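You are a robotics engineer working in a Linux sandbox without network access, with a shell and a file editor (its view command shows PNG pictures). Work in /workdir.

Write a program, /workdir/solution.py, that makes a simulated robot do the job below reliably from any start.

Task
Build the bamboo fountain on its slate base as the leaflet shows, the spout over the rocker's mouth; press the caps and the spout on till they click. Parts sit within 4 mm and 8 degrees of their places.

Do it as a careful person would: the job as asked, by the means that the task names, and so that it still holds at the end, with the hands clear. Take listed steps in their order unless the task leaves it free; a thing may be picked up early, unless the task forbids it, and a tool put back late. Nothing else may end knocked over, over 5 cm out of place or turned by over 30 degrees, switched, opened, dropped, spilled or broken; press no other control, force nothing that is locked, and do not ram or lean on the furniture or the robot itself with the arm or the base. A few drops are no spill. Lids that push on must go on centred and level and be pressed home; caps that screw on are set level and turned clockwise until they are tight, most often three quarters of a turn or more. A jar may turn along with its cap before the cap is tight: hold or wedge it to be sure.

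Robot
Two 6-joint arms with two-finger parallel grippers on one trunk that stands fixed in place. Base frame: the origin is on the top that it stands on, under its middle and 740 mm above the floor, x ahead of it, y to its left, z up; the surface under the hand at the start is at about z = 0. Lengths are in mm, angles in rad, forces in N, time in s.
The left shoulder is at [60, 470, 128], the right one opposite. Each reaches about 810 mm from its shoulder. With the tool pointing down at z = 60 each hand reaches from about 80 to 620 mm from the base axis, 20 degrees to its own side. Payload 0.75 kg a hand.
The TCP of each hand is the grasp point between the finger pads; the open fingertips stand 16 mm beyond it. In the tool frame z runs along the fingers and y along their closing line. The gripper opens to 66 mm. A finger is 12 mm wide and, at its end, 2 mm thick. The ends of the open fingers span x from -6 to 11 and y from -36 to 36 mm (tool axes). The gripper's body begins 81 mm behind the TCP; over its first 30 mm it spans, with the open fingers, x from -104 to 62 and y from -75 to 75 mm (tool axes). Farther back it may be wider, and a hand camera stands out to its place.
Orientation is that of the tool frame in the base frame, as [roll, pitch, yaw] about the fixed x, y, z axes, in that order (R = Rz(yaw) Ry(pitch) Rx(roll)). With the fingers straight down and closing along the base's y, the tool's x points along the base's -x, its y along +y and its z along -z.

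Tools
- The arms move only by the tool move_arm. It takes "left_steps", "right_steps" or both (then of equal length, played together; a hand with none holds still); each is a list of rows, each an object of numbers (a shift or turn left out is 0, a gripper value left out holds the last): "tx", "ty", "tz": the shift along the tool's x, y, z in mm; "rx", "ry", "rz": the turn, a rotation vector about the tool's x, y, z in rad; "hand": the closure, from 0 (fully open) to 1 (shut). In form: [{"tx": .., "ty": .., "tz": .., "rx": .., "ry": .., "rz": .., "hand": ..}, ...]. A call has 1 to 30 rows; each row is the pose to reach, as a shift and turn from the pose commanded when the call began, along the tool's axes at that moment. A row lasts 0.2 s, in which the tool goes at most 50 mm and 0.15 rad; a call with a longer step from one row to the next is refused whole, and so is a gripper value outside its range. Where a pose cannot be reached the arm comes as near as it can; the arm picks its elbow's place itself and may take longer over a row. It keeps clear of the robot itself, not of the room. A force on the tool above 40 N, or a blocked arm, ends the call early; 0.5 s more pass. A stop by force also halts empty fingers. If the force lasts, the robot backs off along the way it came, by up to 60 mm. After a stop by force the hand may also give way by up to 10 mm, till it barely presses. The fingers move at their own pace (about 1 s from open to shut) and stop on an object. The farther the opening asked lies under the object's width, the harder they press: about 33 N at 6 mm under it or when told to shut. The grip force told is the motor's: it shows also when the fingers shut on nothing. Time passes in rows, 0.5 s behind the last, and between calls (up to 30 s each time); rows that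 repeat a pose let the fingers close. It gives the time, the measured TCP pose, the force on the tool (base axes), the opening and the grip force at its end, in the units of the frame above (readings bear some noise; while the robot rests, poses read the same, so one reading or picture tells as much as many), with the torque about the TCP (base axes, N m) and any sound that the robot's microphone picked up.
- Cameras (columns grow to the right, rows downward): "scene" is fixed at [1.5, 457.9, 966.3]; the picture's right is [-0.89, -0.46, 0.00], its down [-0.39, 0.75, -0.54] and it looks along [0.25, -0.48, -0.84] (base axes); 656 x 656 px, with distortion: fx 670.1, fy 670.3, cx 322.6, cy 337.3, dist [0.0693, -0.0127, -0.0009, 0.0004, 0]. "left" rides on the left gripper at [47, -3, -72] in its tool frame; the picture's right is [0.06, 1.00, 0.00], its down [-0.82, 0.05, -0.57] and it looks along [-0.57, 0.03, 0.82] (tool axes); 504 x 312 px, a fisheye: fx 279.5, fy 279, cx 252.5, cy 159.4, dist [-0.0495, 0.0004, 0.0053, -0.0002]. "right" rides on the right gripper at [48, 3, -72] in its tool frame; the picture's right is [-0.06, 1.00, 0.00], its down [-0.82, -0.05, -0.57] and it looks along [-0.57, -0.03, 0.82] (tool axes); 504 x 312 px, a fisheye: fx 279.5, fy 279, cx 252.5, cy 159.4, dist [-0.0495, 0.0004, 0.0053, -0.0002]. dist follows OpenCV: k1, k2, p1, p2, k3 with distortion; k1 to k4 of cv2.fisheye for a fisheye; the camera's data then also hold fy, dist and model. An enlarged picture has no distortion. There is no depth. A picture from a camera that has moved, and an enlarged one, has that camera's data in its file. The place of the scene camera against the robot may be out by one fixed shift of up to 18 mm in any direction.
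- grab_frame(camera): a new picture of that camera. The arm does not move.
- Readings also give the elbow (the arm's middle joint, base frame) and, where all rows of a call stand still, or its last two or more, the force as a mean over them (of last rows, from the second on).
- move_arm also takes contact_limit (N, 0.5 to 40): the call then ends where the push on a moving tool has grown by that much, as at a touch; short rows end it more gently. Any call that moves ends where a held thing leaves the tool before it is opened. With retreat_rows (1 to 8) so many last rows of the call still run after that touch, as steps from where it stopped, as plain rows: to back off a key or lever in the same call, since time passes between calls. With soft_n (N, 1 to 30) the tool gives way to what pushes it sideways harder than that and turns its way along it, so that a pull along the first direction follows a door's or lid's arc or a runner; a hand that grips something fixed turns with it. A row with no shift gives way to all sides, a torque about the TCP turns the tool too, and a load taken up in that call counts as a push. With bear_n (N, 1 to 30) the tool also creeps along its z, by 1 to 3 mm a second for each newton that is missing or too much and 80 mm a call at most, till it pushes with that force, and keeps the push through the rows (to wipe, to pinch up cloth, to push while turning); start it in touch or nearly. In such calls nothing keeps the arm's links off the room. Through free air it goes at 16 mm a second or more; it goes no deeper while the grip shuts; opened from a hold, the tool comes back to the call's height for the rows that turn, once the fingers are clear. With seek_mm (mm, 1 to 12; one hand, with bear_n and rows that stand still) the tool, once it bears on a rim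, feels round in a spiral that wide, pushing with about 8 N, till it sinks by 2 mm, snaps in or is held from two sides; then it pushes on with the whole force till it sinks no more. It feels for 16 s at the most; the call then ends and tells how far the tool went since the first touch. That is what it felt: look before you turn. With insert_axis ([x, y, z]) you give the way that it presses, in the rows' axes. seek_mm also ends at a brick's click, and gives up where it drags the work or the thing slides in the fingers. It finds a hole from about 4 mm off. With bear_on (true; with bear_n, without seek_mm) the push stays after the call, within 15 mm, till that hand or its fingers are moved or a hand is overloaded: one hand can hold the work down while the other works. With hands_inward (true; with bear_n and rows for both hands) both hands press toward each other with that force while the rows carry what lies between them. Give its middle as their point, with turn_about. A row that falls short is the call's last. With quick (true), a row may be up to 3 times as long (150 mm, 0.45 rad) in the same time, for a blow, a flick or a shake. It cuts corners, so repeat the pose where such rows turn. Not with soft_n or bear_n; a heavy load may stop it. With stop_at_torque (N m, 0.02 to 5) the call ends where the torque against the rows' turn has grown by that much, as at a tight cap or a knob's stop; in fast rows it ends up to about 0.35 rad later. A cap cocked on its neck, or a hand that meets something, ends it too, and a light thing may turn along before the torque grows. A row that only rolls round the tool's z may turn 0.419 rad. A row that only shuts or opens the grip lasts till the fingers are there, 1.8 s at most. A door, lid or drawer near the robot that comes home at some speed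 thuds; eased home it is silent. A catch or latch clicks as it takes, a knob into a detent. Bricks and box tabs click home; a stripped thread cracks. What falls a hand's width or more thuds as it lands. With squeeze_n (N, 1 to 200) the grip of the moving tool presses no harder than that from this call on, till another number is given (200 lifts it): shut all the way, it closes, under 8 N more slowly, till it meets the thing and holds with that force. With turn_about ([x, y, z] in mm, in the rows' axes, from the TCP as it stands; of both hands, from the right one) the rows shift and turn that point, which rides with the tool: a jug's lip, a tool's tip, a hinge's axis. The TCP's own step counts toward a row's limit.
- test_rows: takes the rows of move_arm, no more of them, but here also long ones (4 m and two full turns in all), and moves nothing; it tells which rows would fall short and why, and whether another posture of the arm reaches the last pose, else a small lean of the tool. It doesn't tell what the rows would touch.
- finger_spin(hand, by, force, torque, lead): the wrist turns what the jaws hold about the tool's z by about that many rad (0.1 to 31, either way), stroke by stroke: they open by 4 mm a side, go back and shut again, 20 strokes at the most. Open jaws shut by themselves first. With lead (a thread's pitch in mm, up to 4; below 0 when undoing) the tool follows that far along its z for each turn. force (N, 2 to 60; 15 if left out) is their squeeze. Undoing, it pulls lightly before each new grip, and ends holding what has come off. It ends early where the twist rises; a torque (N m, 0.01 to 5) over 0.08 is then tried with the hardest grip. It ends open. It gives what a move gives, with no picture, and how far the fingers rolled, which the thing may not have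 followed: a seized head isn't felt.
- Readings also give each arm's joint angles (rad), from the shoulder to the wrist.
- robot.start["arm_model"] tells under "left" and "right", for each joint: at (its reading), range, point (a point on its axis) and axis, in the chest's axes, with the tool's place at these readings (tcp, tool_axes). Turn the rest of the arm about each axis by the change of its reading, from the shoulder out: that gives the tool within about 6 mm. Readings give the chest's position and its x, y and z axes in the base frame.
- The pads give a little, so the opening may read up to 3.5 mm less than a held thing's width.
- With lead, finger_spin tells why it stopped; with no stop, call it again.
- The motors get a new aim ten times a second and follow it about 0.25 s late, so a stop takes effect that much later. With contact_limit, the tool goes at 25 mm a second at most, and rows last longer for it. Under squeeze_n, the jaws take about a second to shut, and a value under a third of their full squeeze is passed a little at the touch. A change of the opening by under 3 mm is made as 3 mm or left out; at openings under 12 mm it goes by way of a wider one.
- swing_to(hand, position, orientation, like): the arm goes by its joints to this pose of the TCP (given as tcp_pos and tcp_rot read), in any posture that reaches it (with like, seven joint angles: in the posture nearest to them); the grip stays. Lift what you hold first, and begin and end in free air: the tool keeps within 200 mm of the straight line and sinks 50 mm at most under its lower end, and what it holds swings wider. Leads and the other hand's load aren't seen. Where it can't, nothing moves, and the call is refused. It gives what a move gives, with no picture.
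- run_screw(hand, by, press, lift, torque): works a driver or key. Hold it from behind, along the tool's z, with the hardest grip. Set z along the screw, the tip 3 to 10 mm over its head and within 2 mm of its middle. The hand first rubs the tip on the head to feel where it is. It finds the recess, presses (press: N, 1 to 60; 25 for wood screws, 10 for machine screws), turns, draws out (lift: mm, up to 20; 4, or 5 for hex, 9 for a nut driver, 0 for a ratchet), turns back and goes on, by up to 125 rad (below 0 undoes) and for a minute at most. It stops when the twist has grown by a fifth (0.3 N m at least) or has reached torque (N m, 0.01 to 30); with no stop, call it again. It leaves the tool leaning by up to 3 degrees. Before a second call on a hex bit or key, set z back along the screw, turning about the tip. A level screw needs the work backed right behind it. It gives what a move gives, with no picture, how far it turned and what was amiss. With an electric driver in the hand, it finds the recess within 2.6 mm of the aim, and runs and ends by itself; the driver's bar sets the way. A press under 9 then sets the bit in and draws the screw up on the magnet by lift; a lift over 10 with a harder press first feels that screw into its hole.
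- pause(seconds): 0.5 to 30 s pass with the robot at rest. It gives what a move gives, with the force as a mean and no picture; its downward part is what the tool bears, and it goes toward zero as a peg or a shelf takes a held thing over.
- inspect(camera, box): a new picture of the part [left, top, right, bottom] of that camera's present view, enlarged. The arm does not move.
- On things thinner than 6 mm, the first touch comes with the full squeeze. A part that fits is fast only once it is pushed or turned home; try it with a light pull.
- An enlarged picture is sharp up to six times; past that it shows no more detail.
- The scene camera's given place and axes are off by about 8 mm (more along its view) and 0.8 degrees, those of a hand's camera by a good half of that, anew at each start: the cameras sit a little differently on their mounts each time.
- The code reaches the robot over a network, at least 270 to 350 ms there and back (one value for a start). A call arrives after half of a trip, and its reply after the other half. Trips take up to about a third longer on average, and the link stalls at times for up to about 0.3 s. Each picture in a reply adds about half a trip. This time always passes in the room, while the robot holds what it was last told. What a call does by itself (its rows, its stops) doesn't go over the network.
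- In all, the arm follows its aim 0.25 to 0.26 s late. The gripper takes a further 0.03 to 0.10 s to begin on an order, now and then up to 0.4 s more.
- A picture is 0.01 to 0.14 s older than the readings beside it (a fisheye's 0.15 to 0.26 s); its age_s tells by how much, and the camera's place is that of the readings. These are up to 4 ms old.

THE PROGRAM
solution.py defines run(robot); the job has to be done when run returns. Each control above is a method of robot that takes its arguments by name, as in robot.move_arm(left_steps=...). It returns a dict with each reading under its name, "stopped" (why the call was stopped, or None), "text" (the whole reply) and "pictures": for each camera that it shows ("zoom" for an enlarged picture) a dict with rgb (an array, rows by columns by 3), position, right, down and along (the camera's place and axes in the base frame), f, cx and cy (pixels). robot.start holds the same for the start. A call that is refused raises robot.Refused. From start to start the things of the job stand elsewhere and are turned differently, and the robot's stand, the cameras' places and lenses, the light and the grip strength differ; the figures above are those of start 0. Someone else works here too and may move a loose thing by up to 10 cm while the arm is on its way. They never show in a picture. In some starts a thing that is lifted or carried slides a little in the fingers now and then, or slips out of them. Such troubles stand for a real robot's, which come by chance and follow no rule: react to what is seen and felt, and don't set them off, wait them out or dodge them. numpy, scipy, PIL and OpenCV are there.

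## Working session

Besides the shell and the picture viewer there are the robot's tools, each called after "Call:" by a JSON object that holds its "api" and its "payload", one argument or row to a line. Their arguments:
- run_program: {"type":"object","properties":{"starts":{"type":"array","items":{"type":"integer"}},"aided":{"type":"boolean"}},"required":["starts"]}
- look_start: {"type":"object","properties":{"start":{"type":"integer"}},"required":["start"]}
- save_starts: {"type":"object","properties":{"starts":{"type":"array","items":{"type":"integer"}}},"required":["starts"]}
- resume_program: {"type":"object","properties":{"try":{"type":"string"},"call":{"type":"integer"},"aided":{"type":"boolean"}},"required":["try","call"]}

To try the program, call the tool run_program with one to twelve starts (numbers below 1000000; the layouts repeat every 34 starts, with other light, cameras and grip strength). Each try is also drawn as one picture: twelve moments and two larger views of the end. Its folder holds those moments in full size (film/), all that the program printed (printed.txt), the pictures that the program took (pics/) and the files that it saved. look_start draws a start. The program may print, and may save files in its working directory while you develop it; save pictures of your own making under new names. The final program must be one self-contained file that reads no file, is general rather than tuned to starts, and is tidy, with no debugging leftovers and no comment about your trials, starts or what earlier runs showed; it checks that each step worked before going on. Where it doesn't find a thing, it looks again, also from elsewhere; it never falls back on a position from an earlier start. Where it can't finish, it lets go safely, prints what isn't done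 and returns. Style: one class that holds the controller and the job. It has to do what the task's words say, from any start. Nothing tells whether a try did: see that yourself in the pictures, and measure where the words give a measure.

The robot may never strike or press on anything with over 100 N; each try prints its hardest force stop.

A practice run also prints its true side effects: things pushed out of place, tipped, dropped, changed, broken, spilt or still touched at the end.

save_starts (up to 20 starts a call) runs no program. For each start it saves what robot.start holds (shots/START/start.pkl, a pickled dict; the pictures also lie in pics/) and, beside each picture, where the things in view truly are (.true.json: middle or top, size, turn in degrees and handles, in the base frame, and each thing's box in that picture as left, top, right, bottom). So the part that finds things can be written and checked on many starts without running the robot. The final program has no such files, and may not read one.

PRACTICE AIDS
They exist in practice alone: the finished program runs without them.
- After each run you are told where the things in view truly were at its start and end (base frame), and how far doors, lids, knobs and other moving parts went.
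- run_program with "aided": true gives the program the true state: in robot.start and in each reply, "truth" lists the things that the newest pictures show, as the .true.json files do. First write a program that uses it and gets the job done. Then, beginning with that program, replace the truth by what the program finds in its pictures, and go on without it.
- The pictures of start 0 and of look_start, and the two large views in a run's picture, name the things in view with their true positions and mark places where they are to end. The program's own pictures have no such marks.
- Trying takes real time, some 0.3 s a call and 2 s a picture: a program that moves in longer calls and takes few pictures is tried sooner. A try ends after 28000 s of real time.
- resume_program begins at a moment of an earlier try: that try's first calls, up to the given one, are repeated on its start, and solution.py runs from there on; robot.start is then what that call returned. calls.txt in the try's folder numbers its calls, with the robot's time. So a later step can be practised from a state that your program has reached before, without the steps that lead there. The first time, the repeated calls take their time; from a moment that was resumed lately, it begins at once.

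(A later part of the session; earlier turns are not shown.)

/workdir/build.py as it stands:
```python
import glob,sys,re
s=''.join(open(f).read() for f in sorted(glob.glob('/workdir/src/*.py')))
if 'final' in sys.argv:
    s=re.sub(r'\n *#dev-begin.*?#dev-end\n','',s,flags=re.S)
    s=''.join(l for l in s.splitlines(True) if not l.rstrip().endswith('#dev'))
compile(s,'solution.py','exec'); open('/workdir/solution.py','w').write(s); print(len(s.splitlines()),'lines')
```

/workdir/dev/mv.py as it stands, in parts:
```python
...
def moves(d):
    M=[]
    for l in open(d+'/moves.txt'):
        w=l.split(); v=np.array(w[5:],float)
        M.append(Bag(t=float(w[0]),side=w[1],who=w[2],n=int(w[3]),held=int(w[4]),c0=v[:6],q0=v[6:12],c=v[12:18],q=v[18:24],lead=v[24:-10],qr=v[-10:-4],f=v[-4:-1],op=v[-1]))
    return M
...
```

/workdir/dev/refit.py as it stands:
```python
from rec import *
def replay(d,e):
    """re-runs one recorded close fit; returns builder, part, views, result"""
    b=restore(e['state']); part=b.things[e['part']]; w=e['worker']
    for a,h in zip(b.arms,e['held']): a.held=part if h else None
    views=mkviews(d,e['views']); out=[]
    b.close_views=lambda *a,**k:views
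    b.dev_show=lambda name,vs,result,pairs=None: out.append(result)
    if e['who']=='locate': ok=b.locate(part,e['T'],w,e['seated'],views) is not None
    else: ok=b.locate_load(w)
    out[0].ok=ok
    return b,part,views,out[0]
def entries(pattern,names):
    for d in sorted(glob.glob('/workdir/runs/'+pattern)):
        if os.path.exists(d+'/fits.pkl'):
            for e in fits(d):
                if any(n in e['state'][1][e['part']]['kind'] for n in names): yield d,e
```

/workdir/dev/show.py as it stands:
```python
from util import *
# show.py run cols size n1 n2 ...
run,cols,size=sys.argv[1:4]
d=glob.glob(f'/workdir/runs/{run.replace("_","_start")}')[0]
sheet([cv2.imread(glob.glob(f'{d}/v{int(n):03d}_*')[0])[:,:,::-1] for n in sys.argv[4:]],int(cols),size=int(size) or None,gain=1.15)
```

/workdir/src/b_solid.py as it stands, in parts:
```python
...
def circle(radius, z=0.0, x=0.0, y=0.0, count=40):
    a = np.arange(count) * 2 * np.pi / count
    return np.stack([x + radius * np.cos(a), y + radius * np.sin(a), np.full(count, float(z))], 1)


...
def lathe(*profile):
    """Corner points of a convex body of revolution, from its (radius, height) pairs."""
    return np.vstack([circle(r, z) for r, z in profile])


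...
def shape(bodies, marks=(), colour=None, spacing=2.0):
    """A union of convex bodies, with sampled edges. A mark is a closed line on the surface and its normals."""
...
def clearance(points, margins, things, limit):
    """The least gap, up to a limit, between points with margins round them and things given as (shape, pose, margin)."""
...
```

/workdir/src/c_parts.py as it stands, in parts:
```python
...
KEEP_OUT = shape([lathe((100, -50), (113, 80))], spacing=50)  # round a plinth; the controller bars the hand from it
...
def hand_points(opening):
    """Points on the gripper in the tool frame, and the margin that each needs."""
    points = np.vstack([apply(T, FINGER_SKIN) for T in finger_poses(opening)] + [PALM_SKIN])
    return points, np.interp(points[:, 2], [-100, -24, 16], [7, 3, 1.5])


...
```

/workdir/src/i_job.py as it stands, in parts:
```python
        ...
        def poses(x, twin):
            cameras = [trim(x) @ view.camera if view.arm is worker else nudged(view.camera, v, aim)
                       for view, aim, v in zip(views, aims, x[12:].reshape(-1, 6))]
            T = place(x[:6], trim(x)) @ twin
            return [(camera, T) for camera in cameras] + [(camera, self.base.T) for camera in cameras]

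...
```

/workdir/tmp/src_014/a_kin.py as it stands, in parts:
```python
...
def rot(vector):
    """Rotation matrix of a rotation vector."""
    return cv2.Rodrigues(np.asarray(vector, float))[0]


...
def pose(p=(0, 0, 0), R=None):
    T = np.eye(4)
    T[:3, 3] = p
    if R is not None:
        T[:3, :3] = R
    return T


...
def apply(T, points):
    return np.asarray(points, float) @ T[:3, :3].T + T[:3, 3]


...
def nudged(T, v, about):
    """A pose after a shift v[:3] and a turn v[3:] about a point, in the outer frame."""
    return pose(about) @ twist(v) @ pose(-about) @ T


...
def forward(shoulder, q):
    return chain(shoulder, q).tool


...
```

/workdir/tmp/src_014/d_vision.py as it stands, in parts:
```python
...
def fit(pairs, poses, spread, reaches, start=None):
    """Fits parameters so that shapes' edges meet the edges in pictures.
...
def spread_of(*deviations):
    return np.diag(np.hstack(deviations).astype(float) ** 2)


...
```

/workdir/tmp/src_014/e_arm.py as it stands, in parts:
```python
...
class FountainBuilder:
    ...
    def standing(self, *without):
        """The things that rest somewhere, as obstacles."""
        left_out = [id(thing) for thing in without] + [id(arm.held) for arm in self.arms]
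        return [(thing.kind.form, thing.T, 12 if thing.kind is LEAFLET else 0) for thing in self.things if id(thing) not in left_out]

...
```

```bash
cd /workdir/dev && python show.py 014_16 1 0 31 37; awk -F'[][ ]+' '$2>496 && $2<570' ../runs/014_start16/log.txt | cut -c1-250
```

```text
[ 501.5 c  57]   v041 load short cane 1.00/94 0.95/112 1.00/95 1.00/534 strain 1.75
[ 501.5 c  57]     grip [ 0.148  0.137 -0.22 ] [-0.326  4.007  0.272] trim [ 0.666  0.419 -0.828] [ 0.023 -0.048 -0.007] tip [-1.463  3.715 -0.722] match 0.97
[ 501.5 c  57]     align [-1.4    4.122  1.294] 4.03 [[0.5, 0.8, -3.6], [-1.7, 1.2, -4.9], [-0.1, -0.4, -2.0]]
[ 512.3 c  57]   v042 load short cane 1.00/98 0.94/111 0.98/104 0.99/518 strain 1.85
[ 512.3 c  57]     grip [-0.139 -0.016 -0.094] [-0.199  0.048 -0.002] trim [-0.499 -0.819  0.551] [-0.103  0.036  0.006] tip [-0.485 -0.841  0.723] match 0.96
[ 512.3 c  57]     align [ 0.868  0.863 -0.299] 0.4 [[1.4, -4.1, -1.3], [-1.1, -2.0, 3.6], [-0.5, -0.8, 3.1], [0.3, 1.4, 1.0], [0.4, 1.5, 1.0], [0.4, 1.5, 1.0], [0.4, 1.5, 1.0]]
[ 519.2 c  57]     lower [(17.7, -1.2, 0.5, 18.7, 1.0), (13.7, 0.1, -0.7, 18.1, 3.3), (9.7, 0.1, -1.2, 14.2, 3.3), (2.0, 1.4, -2.4, 13.7, 7.6)]
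[ 526.3 c  58]   v043 load short cane 1.00/95 0.93/114 1.00/95 1.00/521 strain 1.86
[ 526.3 c  58]     grip [-0.009 -0.023 -0.509] [-0.007  2.534 -0.043] trim [ 0.58   0.332 -0.681] [-0.043  0.067  0.   ] tip [-1.284  2.286 -0.333] match 0.96
[ 526.3 c  58]     align [-1.317  2.529  0.212] 2.66 [[-0.2, -0.7, -4.3], [-1.2, 0.4, -4.4], [0.3, 0.1, -2.8], [0.0, -0.2, -0.5]]
[ 529.8 c  58]   v044 load short cane 1.00/99 0.91/111 1.00/94 0.99/489 strain 1.8
[ 529.8 c  58]     grip [-0.163 -0.165  0.157] [-0.143 -0.008 -0.019] trim [0.373 0.117 0.644] [ 0.03  -0.067 -0.01 ] tip [ 0.513 -0.094  0.689] match 0.95
[ 529.8 c  58]     align [ 0.092 -0.257 -0.036] 0.26 [[1.3, -2.5, -0.2], [0.4, 0.2, 0.7]]
[ 540.0 c  58]     lower [(18.0, 0.6, -0.8, 20.0, 2.9), (14.0, 0.4, -1.1, 16.6, 2.7), (10.0, 0.4, -0.8, 14.4, 4.9), (2.0, 0.5, 0.2, 6.5, 4.4), (-2.0, -0.0, -1.0, 0.8, 4.0), (-3.0, 0.8, -0.1, 0.3, 3.2)]
[ 540.0 c  58]   v045 load short cane 1.00/59 0.93/65 0.97/61 0.98/386 strain 1.59
[ 540.0 c  58]     grip [ 0.143 -0.059 -0.225] [-0.03   0.993 -0.031] trim [-0.442 -0.542 -0.404] [ 0.036 -0.024 -0.015] tip [-1.223  0.33  -0.394] match 0.94
[ 547.5 c  59]   v046 locate short cane 0.99/94 0.98/115 1.00/97 1.00/558 strain 1.7
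[ 547.5 c  59]     moved [ 0.302 -0.239 -0.182] [-0.078  0.002  0.386] trim [ 0.346  0.218 -0.468] fill [0.989 0.902 0.971] match 0.97
[ 547.5 c  59] RESULT short cane [118.285  62.3     5.818] [0.426 0.001] False
[ 547.5 c  59] PLAN medium cane left final cost 0.13 pad [ 0.  0. 70.] z [ 0.098 -0.235 -0.967] [ 0.13  -0.224 -0.966] 30 30
[ 555.4 c  60]   v047 locate medium cane 0.98/129 0.97/84 1.00/7 1.00/231 strain 1.67
[ 555.4 c  60]     moved [ 0.25   0.182 -0.037] [-0.163 -0.003 -0.825] trim [-0.434  0.458 -0.392] fill [0.953 0.705 0.841] match 0.96
[ 555.4 c  60]     board slate base 1.0 0.92 [1.065 0.   ]
[ 555.4 c  60]     board holder 0.83 0.97 [1.684 0.001]
[ 563.2 c  60]   gripped medium cane 10.5 of 12 33.3 [[0.3, 0.0, 0.7], [0.2, -0.8, -1.5]]
```

View /workdir/tmp/a.png

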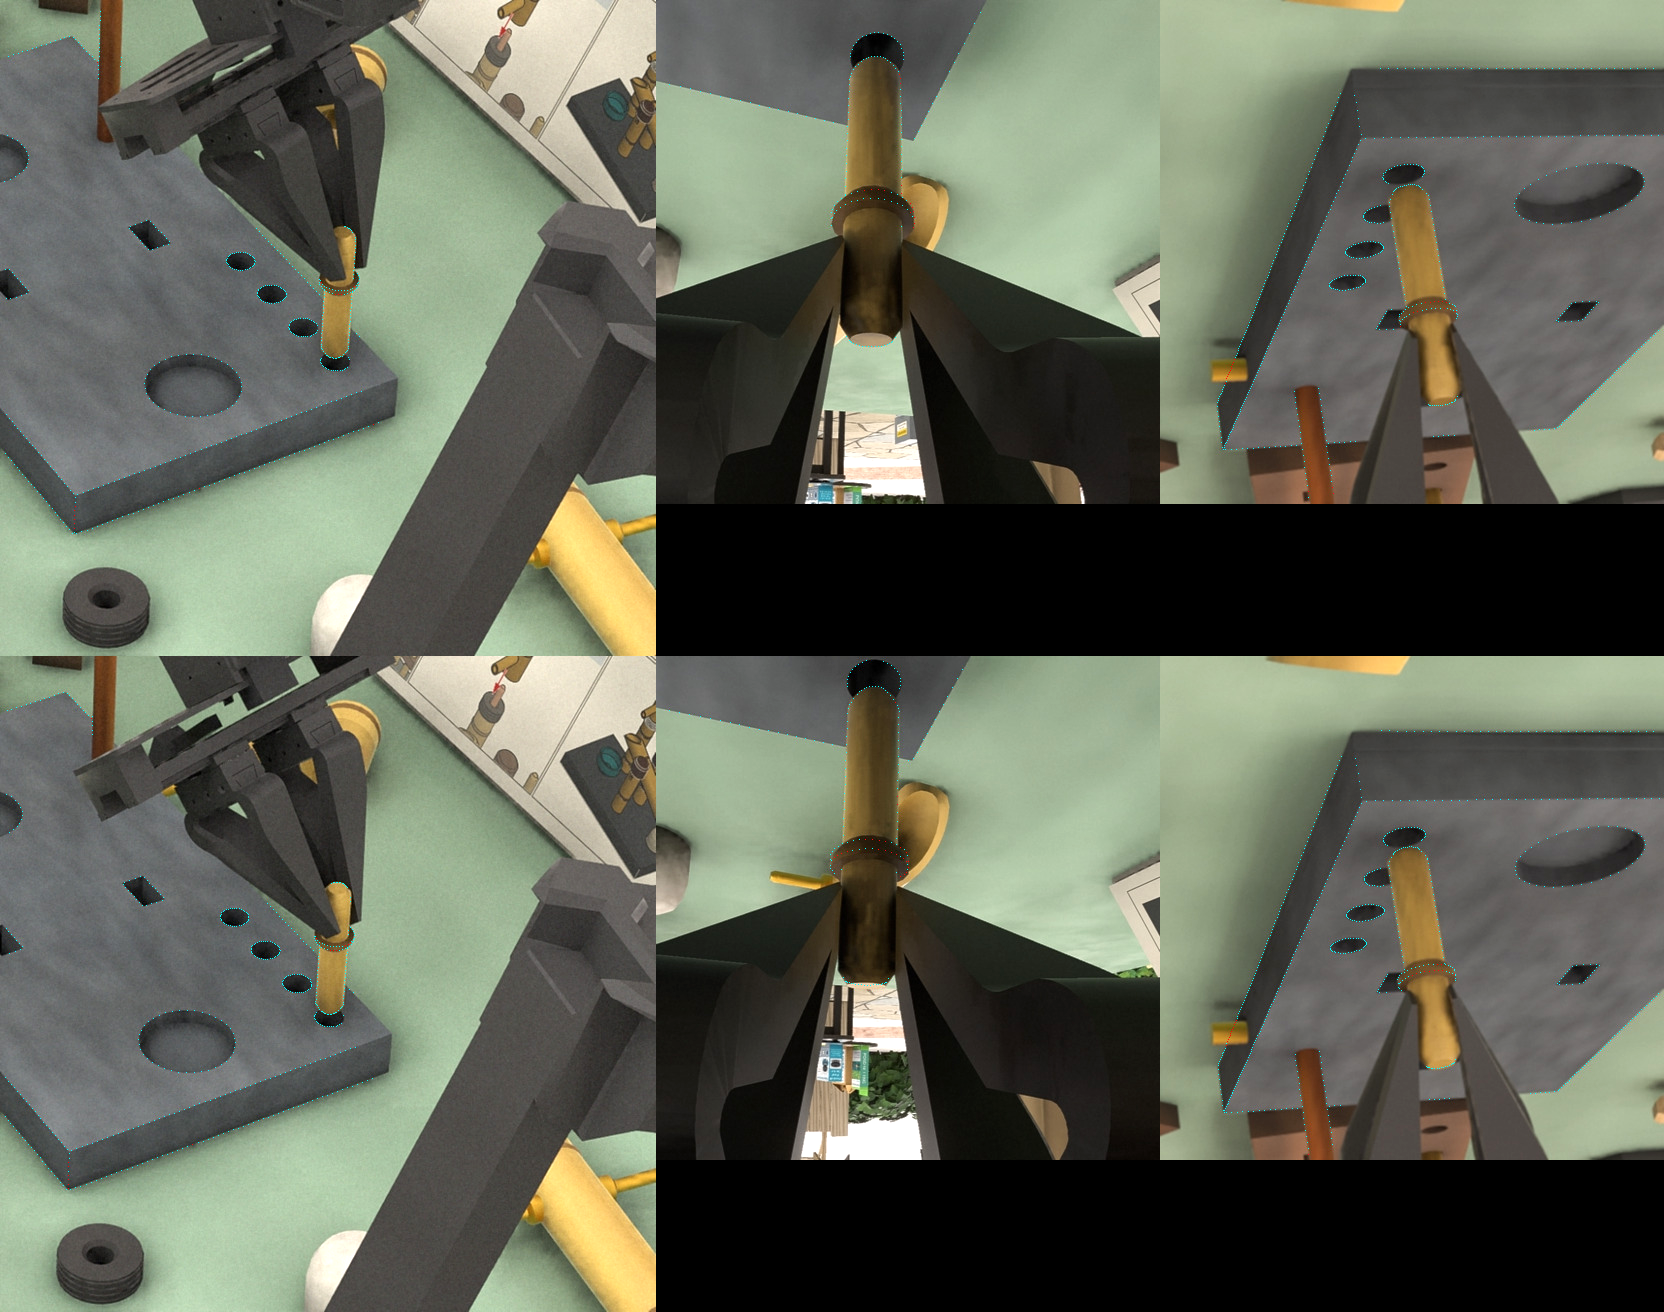

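```bash
cd /workdir/dev && grep -n "test_rows" ../runs/014_start19/calls.txt | head; grep -E " (56[0-9]|58[0-9]|59[0-9])\.[0-9]" ../runs/014_start19/calls.txt | head -30 | cut -c1-200; cat > t5.py <<'EOF'
from rec import *
np.set_printoptions(precision=1,suppress=True,linewidth=200)
sh=np.array([60,470,128.])
for l in open('/workdir/runs/014_start19/moves.txt'):
    w=l.split()
    if 586<float(w[0])<606:
        v=np.array(w[5:],float); cmd,q=v[12:18],v[18:24]
        def room(q):
            P=apply(forward(sh,q),hand_points(42)[0]); r=np.hypot(*(P-sh)[:,:2].T); k=r.argmin()
            return round(clearance(P,0,[(KEEP_OUT,pose(sh*[1,1,0]),0)],40),1),round(r[k],1),round(P[k,2],1)
        print(w[0],w[2],forward(sh,cmd)[:3,3],room(cmd),forward(sh,q)[:3,3],room(q),v[-1],np.degrees(q))
EOF
python t5.py | sed 's/np.float64//g'
```

```text
263:263 573.5 s test_rows
264:264 573.8 s test_rows
265:265 574.2 s test_rows
266:266 574.6 s test_rows
267:267 575.0 s test_rows
268:268 575.4 s test_rows
269:269 575.9 s test_rows
270:270 576.2 s test_rows
271:271 576.6 s test_rows
272:272 576.9 s test_rows
252 560.6 s move_arm
253 562.0 s move_arm
254 562.3 s inspect
255 562.9 s inspect
256 563.5 s inspect
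257 565.4 s move_arm
258 567.9 s move_arm
259 569.5 s move_arm
274 580.4 s test_rows
275 580.7 s test_rows
276 586.9 s move_arm
277 587.3 s inspect
278 587.9 s inspect
279 588.5 s inspect
280 589.3 s inspect
281 591.5 s move_arm
282 593.4 s move_arm
283 594.4 s move_arm
284 595.5 s move_arm
285 596.7 s move_arm
286 597.8 s move_arm
287 598.9 s move_arm
586.9 follow/travel/take [196.2 357.1  66.1] ((30.3), (145.1), (99.9)) [197.6 356.4  66. ] ((32.1), (146.9), (100.0)) 66.0 [-15.2   2.3 133.7 -21.8  83.8 153.8]
591.5 follow/slide/take [173.1 353.3  44.9] ((14.9), (127.5), (77.5)) [176.7 353.5  43.6] ((17.6), (130.3), (76.4)) 42.0 [-16.3   2.6 139.6 -24.   77.  156.9]
593.4 follow/slide/take [146.2 347.5  17.5] ((1.2), (104.4), (87.9)) [157.1 349.8  25.4] ((6.9), (113.4), (95.8)) 42.0 [-18.4   3.8 143.9 -26.1  71.5 158.3]
594.4 follow/settle/take [145.5 347.3  16.8] ((0.8), (103.9), (87.3)) [157.4 349.6  25.2] ((7.2), (113.6), (95.6)) 42.0 [-18.4   3.8 143.9 -26.2  71.4 158.3]
595.5 follow/settle/take [145.5 347.3  16.8] ((0.8), (103.9), (87.3)) [157.4 349.6  25.2] ((7.2), (113.6), (95.6)) 42.0 [-18.4   3.8 143.9 -26.2  71.4 158.3]
596.7 follow/settle/take [145.5 347.3  16.8] ((0.8), (103.9), (87.3)) [157.4 349.6  25.2] ((7.2), (113.6), (95.6)) 42.0 [-18.4   3.8 143.9 -26.2  71.4 158.3]
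597.8 follow/settle/take [145.5 347.3  16.8] ((0.8), (103.9), (87.3)) [157.4 349.6  25.2] ((7.2), (113.6), (95.6)) 42.0 [-18.4   3.8 143.9 -26.2  71.4 158.3]
598.9 follow/settle/take [145.5 347.3  16.8] ((0.8), (103.9), (87.3)) [157.4 349.6  25.2] ((7.2), (113.6), (95.6)) 42.0 [-18.4   3.8 143.9 -26.2  71.4 158.3]
600.0 follow/settle/take [145.5 347.3  16.8] ((0.8), (103.9), (87.3)) [157.4 349.6  25.2] ((7.2), (113.6), (95.6)) 42.0 [-18.4   3.8 143.9 -26.2  71.4 158.3]
601.1 follow/settle/take [145.5 347.3  16.8] ((0.8), (103.9), (87.3)) [157.4 349.6  25.2] ((7.2), (113.6), (95.6)) 42.0 [-18.4   3.8 143.9 -26.2  71.4 158.3]
602.8 grip/take/bring [157.4 349.   27.4] ((6.7), (112.8), (97.4)) [157.1 349.4  25.2] ((7.2), (113.6), (95.6)) 22.8 [-18.5   3.8 143.9 -26.2  71.4 158.3]
605.1 follow/withdraw/take [159.8 347.1  67.5] ((9.5), (114.7), (136.8)) [155.3 348.9  62. ] ((6.1), (112.8), (132.0)) 22.8 [-18.6  -3.4 142.2 -25.4  79.9 154.4]
```

```bash
cd /workdir/dev && ls ../runs/014_start8/*spout* ../runs/014_start4/*spout* | xargs -n1 basename | tr '\n' ' '; python show.py 014_8 1 0 108 112 114
```

```text
v125_locate_spout.jpg v126_load_spout.jpg v127_load_spout.jpg v128_locate_spout.jpg v129_locate_spout.jpg v130_load_spout.jpg v131_load_spout.jpg v132_load_spout.jpg v133_locate_spout.jpg v134_locate_spout.jpg v135_locate_spout.jpg v150_locate_spout.jpg v104_locate_spout.jpg v105_load_spout.jpg v106_load_spout.jpg v107_locate_spout.jpg v108_locate_spout.jpg v109_load_spout.jpg v110_load_spout.jpg v111_load_spout.jpg v112_locate_spout.jpg v113_locate_spout.jpg v114_locate_spout.jpg v129_locate_spout.jpg 
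```

View /workdir/tmp/a.png

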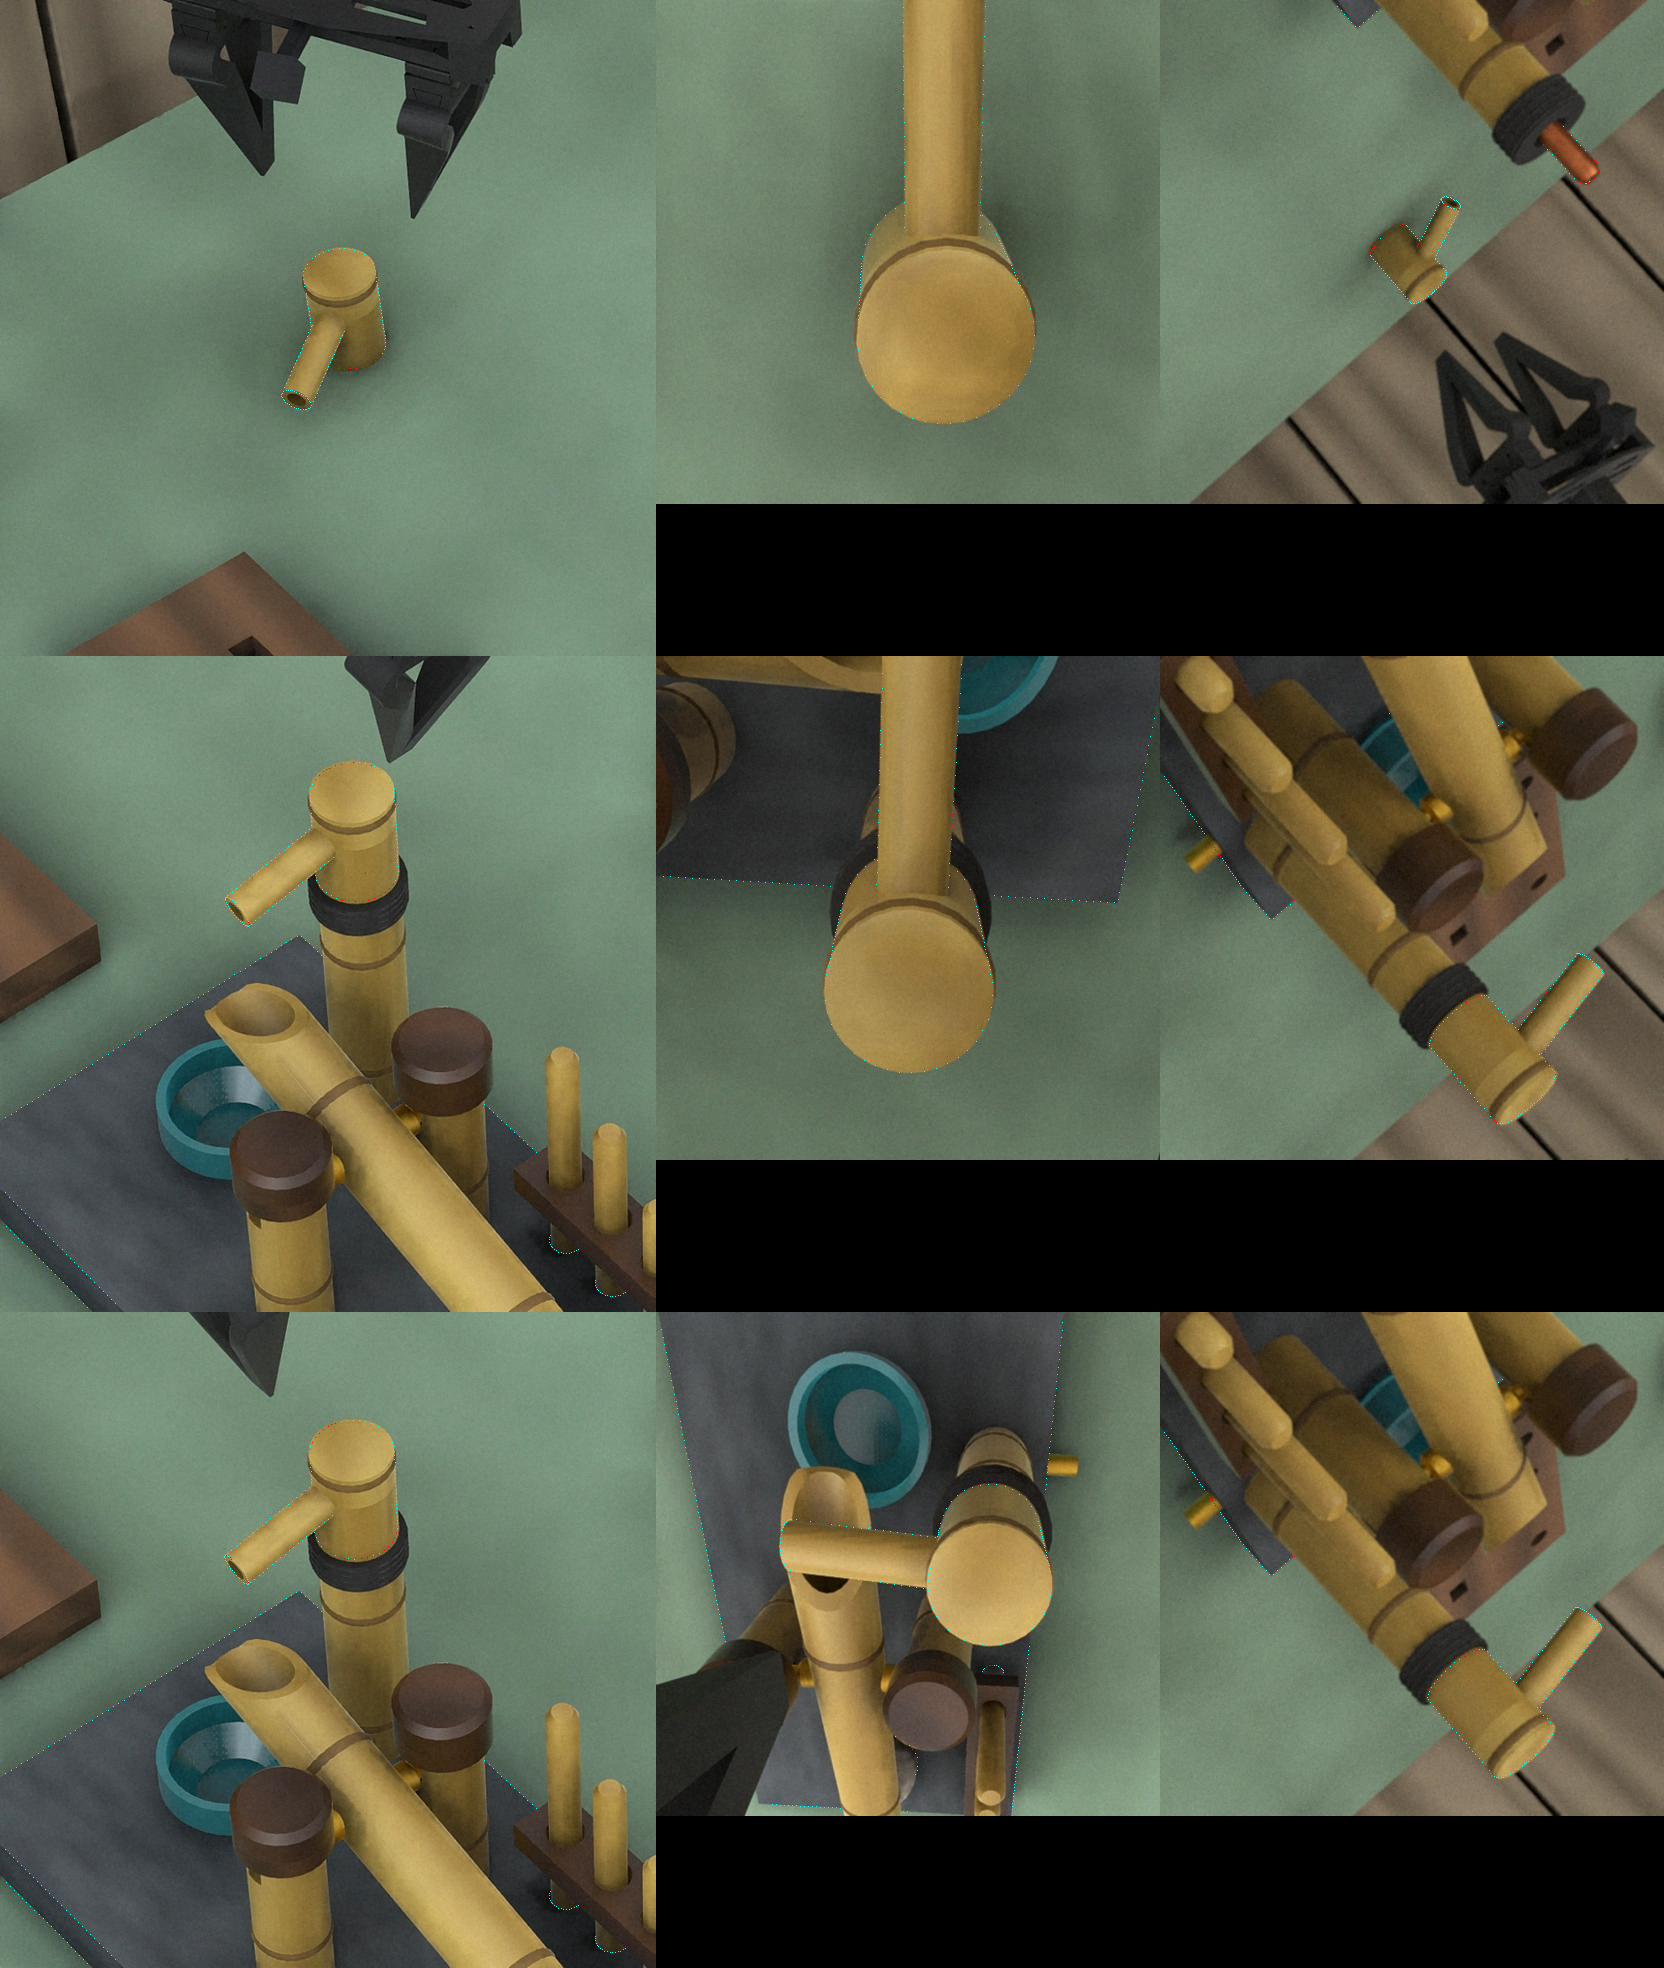

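```bash
cd /workdir/dev && cat > shp.py <<'EOF'
from refit import *
np.set_printoptions(precision=2,suppress=True,linewidth=200)
name=sys.argv[1]; D=[]
for k,(d,e) in enumerate(entries('014_start*',[name])):
    if k%int(sys.argv[2]): continue
    b,part,views,r=replay(d,e)
    if r.match>0.7: D.append((views,[c for c,_ in r.poses[:len(views)]],r.T,b.standing(part)))
def spout(p):
    R,h,dome,rz,rr,nr,nl,ns,nz=p
    nozzle = lathe((nr, 0), (nr, nl)) @ rot((np.pi / 2 + ns/50) * X).T + nz * Z
    return shape([lathe((R, 0), (R, h), (0.55*R, h+0.75*dome), (2, h+dome)), nozzle, lathe((rr,rz-1),(rr,rz+1))], [(circle(8.2), -Z)], "bamboo")
def stone(p):
    return shape([lathe((p[0],0),(p[1],8),(p[2],16),(p[3],22),(p[4],28),(p[5],33),(8,p[6]),(2,p[7]))],[],'stone')
def cap(p):
    return shape([lathe((p[0],0),(p[0],p[1]),(p[2],p[3]))],[(circle(p[2],p[3]),Z),(circle(14.7),-Z)],'wood')
def collar(p):
    return shape([lathe((p[0],0),(p[1],1.5),(p[1],p[2]-1.5),(p[0],p[2]))],[(circle(p[3],p[2]),Z),(circle(p[3]),-Z)],'cord')
mk,p={'spout':(spout,[14.8,42,2.5,40,15.2,6.45,54,10.75,29.3]),'stone':(stone,[19.4,19.5,19.5,19,17.3,13.5,36,36.5]),'cap':(cap,[17.8,18.3,15,21.2]),'collar':(collar,[17.2,17.7,12.7,7.7])}[name]; p=np.array(p,float)
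def score(p,show=False):
    form=mk(p); tot=n=0; M=[]
    for i,(views,cams,T,oth) in enumerate(D):
        mid=apply(T,form.centre)
        r=fit([(v,form,oth) for v in views],lambda x:[(pose(s)@c,nudged(T,x[:6],mid)) for c,s in zip(cams,x[6:].reshape(-1,3))],spread_of([3]*3,[.05]*3,[.4]*3*len(views)),(2.5,1.5))
        for l in r.lines:
            if len(l.at):
                w=l.span*(l.outer|l.mark); tot+=w@(np.minimum(l.strength/.2,1)*np.exp(-.5*(l.offset/np.maximum(1,.4*l.zoom)[:,None])**2)).max(1); n+=w.sum()
        if show: D[i]=(views,cams,r.poses[0][1],oth); M.append(r.poses[0][1][2,3])
    if show: print(np.array(M))
    return tot/n
print(len(D)); score(p,True); best=score(p); print(best)
for st in (1,0.5,0.25):
    for i in range(len(p)):
        for s in (st,-st):
            ok=False
            while True:
                q=p.copy(); q[i]+=s; v=score(q)
                if v>best+2e-4: best,p,ok=v,q,True
                else: break
            if ok: break
    score(p,True); best=score(p); print(st,best,p,flush=True)
EOF
export OMP_NUM_THREADS=1; time python shp.py spout 3; time python shp.py stone 3
```

```text
29
[ 15.07   0.95 180.53 135.85 135.8   11.81 177.7  137.19 136.61  21.25   1.22 135.15 134.69  35.12  16.92 136.78 136.44  33.59  16.13 136.68 135.63  22.15  -0.02 136.15 136.96  14.21   0.15 163.11
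 136.19]
0.8602264742149202
[ 15.06   0.93 180.68 136.17 135.84  11.67 177.81 137.49 136.77  21.3    1.29 135.24 134.8   35.16  16.3  136.8  136.73  33.59  16.17 136.72 135.66  22.3    0.17 136.23 137.11  14.34   0.13 163.23
 136.12]
1 0.8712537547147094 [14.8  42.    1.5  37.   15.2   6.45 54.   10.75 29.3 ]
[ 14.99   0.72 180.76 136.16 135.8   11.69 177.73 137.41 136.58  21.2    1.23 135.17 134.62  35.15  16.11 136.77 136.65  33.52  15.89 136.74 135.51  22.19   0.08 136.11 136.89  14.22  -0.12 163.18
 136.06]
0.5 0.8883358089588093 [14.8  42.    1.5  37.   15.2   6.45 54.5  10.25 28.8 ]
[ 14.97   0.56 180.56 135.84 135.69  11.69 177.68 137.17 136.49  21.14   1.02 135.07 134.51  34.93  15.99 136.77 136.36  33.42  15.71 136.68 135.41  22.27  -0.28 136.05 136.73  14.12  -0.28 163.02
 135.92]
0.25 0.9054964057673667 [14.8  42.25  1.25 36.5  15.45  6.45 54.25  9.75 28.55]
18
[ 1.94 17.08  1.39 16.77 43.89 16.88 43.05 17.   44.28 16.98 43.92 16.7  45.25 16.94 28.22 16.91 43.56 17.04]
0.8141543567806172
[ 1.51 16.62  1.21 16.16 43.34 16.29 42.38 16.78 43.92 16.07 43.56 16.06 44.76 16.68 27.42 16.49 43.1  16.66]
1 0.8125099171097199 [19.4 19.5 19.5 19.  17.3 14.5 36.  37.5]
[ 0.99 16.36  0.66 16.33 43.64 16.29 42.56 16.09 43.84 16.39 43.65 15.92 44.92 16.1  27.68 16.47 43.36 16.18]
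0.5 0.907891017272911 [19.9 20.  20.  19.5 17.3 14.  36.  37.5]
[ 1.18 16.5   0.85 16.44 43.64 16.44 42.6  16.32 43.86 16.54 43.64 16.03 44.9  16.33 27.68 16.63 43.33 16.41]
0.25 0.9107835091924694 [19.9  20.   20.   19.25 17.3  14.   36.   37.5 ]
real	1m33.821s
user	1m28.673s
sys	0m0.353s

real	0m39.148s
user	0m37.430s
sys	0m0.215s
```

```bash
cd /workdir/dev && sed -i 's/\[14.8,42,2.5,40,15.2,6.45,54,10.75,29.3\]/[14.9,42.7,1.3,37,15.5,6.45,54.25,9.75,29]/; s/(p\[3\],22),(p\[4\],28),(p\[5\],33)/(p[3],23.3),(p[4],29.3),(p[5],34.3)/; s/\[19.4,19.5,19.5,19,17.3,13.5,36,36.5\]/[19.4,20,20,19.25,17.3,14,37.3,38.8]/; s/for st in (1,0.5,0.25)/for st in (0.6,0.3,0.15)/' shp.py; export OMP_NUM_THREADS=1; python shp.py spout 2 | tail -4; python shp.py stone 2 | tail -3; python shp.py collar 2 | tail -3; python shp.py cap 4 | tail -3
```

```text
0.3 0.9116732692125953 [14.9  42.1   1.6  37.   15.5   6.45 54.25  9.45 28.4 ]
[ 14.85  11.78   1.49 180.63 135.21 136.18 135.72  18.52  -0.56 177.76 135.94 136.88 136.47  14.77  12.52   1.03 163.21 136.4  134.53  15.56  25.1   15.8  163.82 135.25 136.37  14.82  24.26  15.54
 164.84 136.6  135.39  14.19  12.67  -0.19 162.87 136.93 136.75  14.53  21.23  -0.27 177.68 135.28 135.87 135.76]
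0.15 0.9153060555477607 [14.9  42.1   1.6  37.   15.35  6.45 54.1   9.3  28.25]
0.3 0.8649375793535171 [19.7  20.   20.   19.25 17.3  13.7  36.7  38.2 ]
[ 0.35 25.42 15.36  0.07 26.98 15.   43.15 15.45 15.78 41.91 15.62 15.79 43.09 15.84 15.86 43.27 15.27 15.81 44.54 15.06  0.48 26.79 15.58 -0.01 42.81 15.57 15.96]
0.15 0.8732227769775538 [19.7  20.   20.15 19.25 17.   13.55 36.7  38.2 ]
0.3 0.8889276400847449 [17.8 18.  12.7  7.7]
[ -0.67 163.53 121.82  -0.01 164.86 121.93 182.18 146.44 121.88 181.75 122.12 121.89 179.21 122.06 121.95 180.27 121.98 122.06 185.47 121.95   0.18  11.4    0.5  163.32 121.92  -0.19 164.47 121.99]
0.15 0.9039152316518808 [17.65 18.   13.    7.85]
[ -0.34 101.97 130.01 103.17  -0.09 103.17 131.77 102.74  -0.43   0.11 103.45 132.26 103.13  -0.18 103.17   0.14 103.21 102.04 103.03  -0.56 102.6  101.85 103.04   0.84 103.12 101.76 103.07   0.01
 103.11]
0.15 0.8961237265287753 [17.8  18.15 15.   21.2 ]
```

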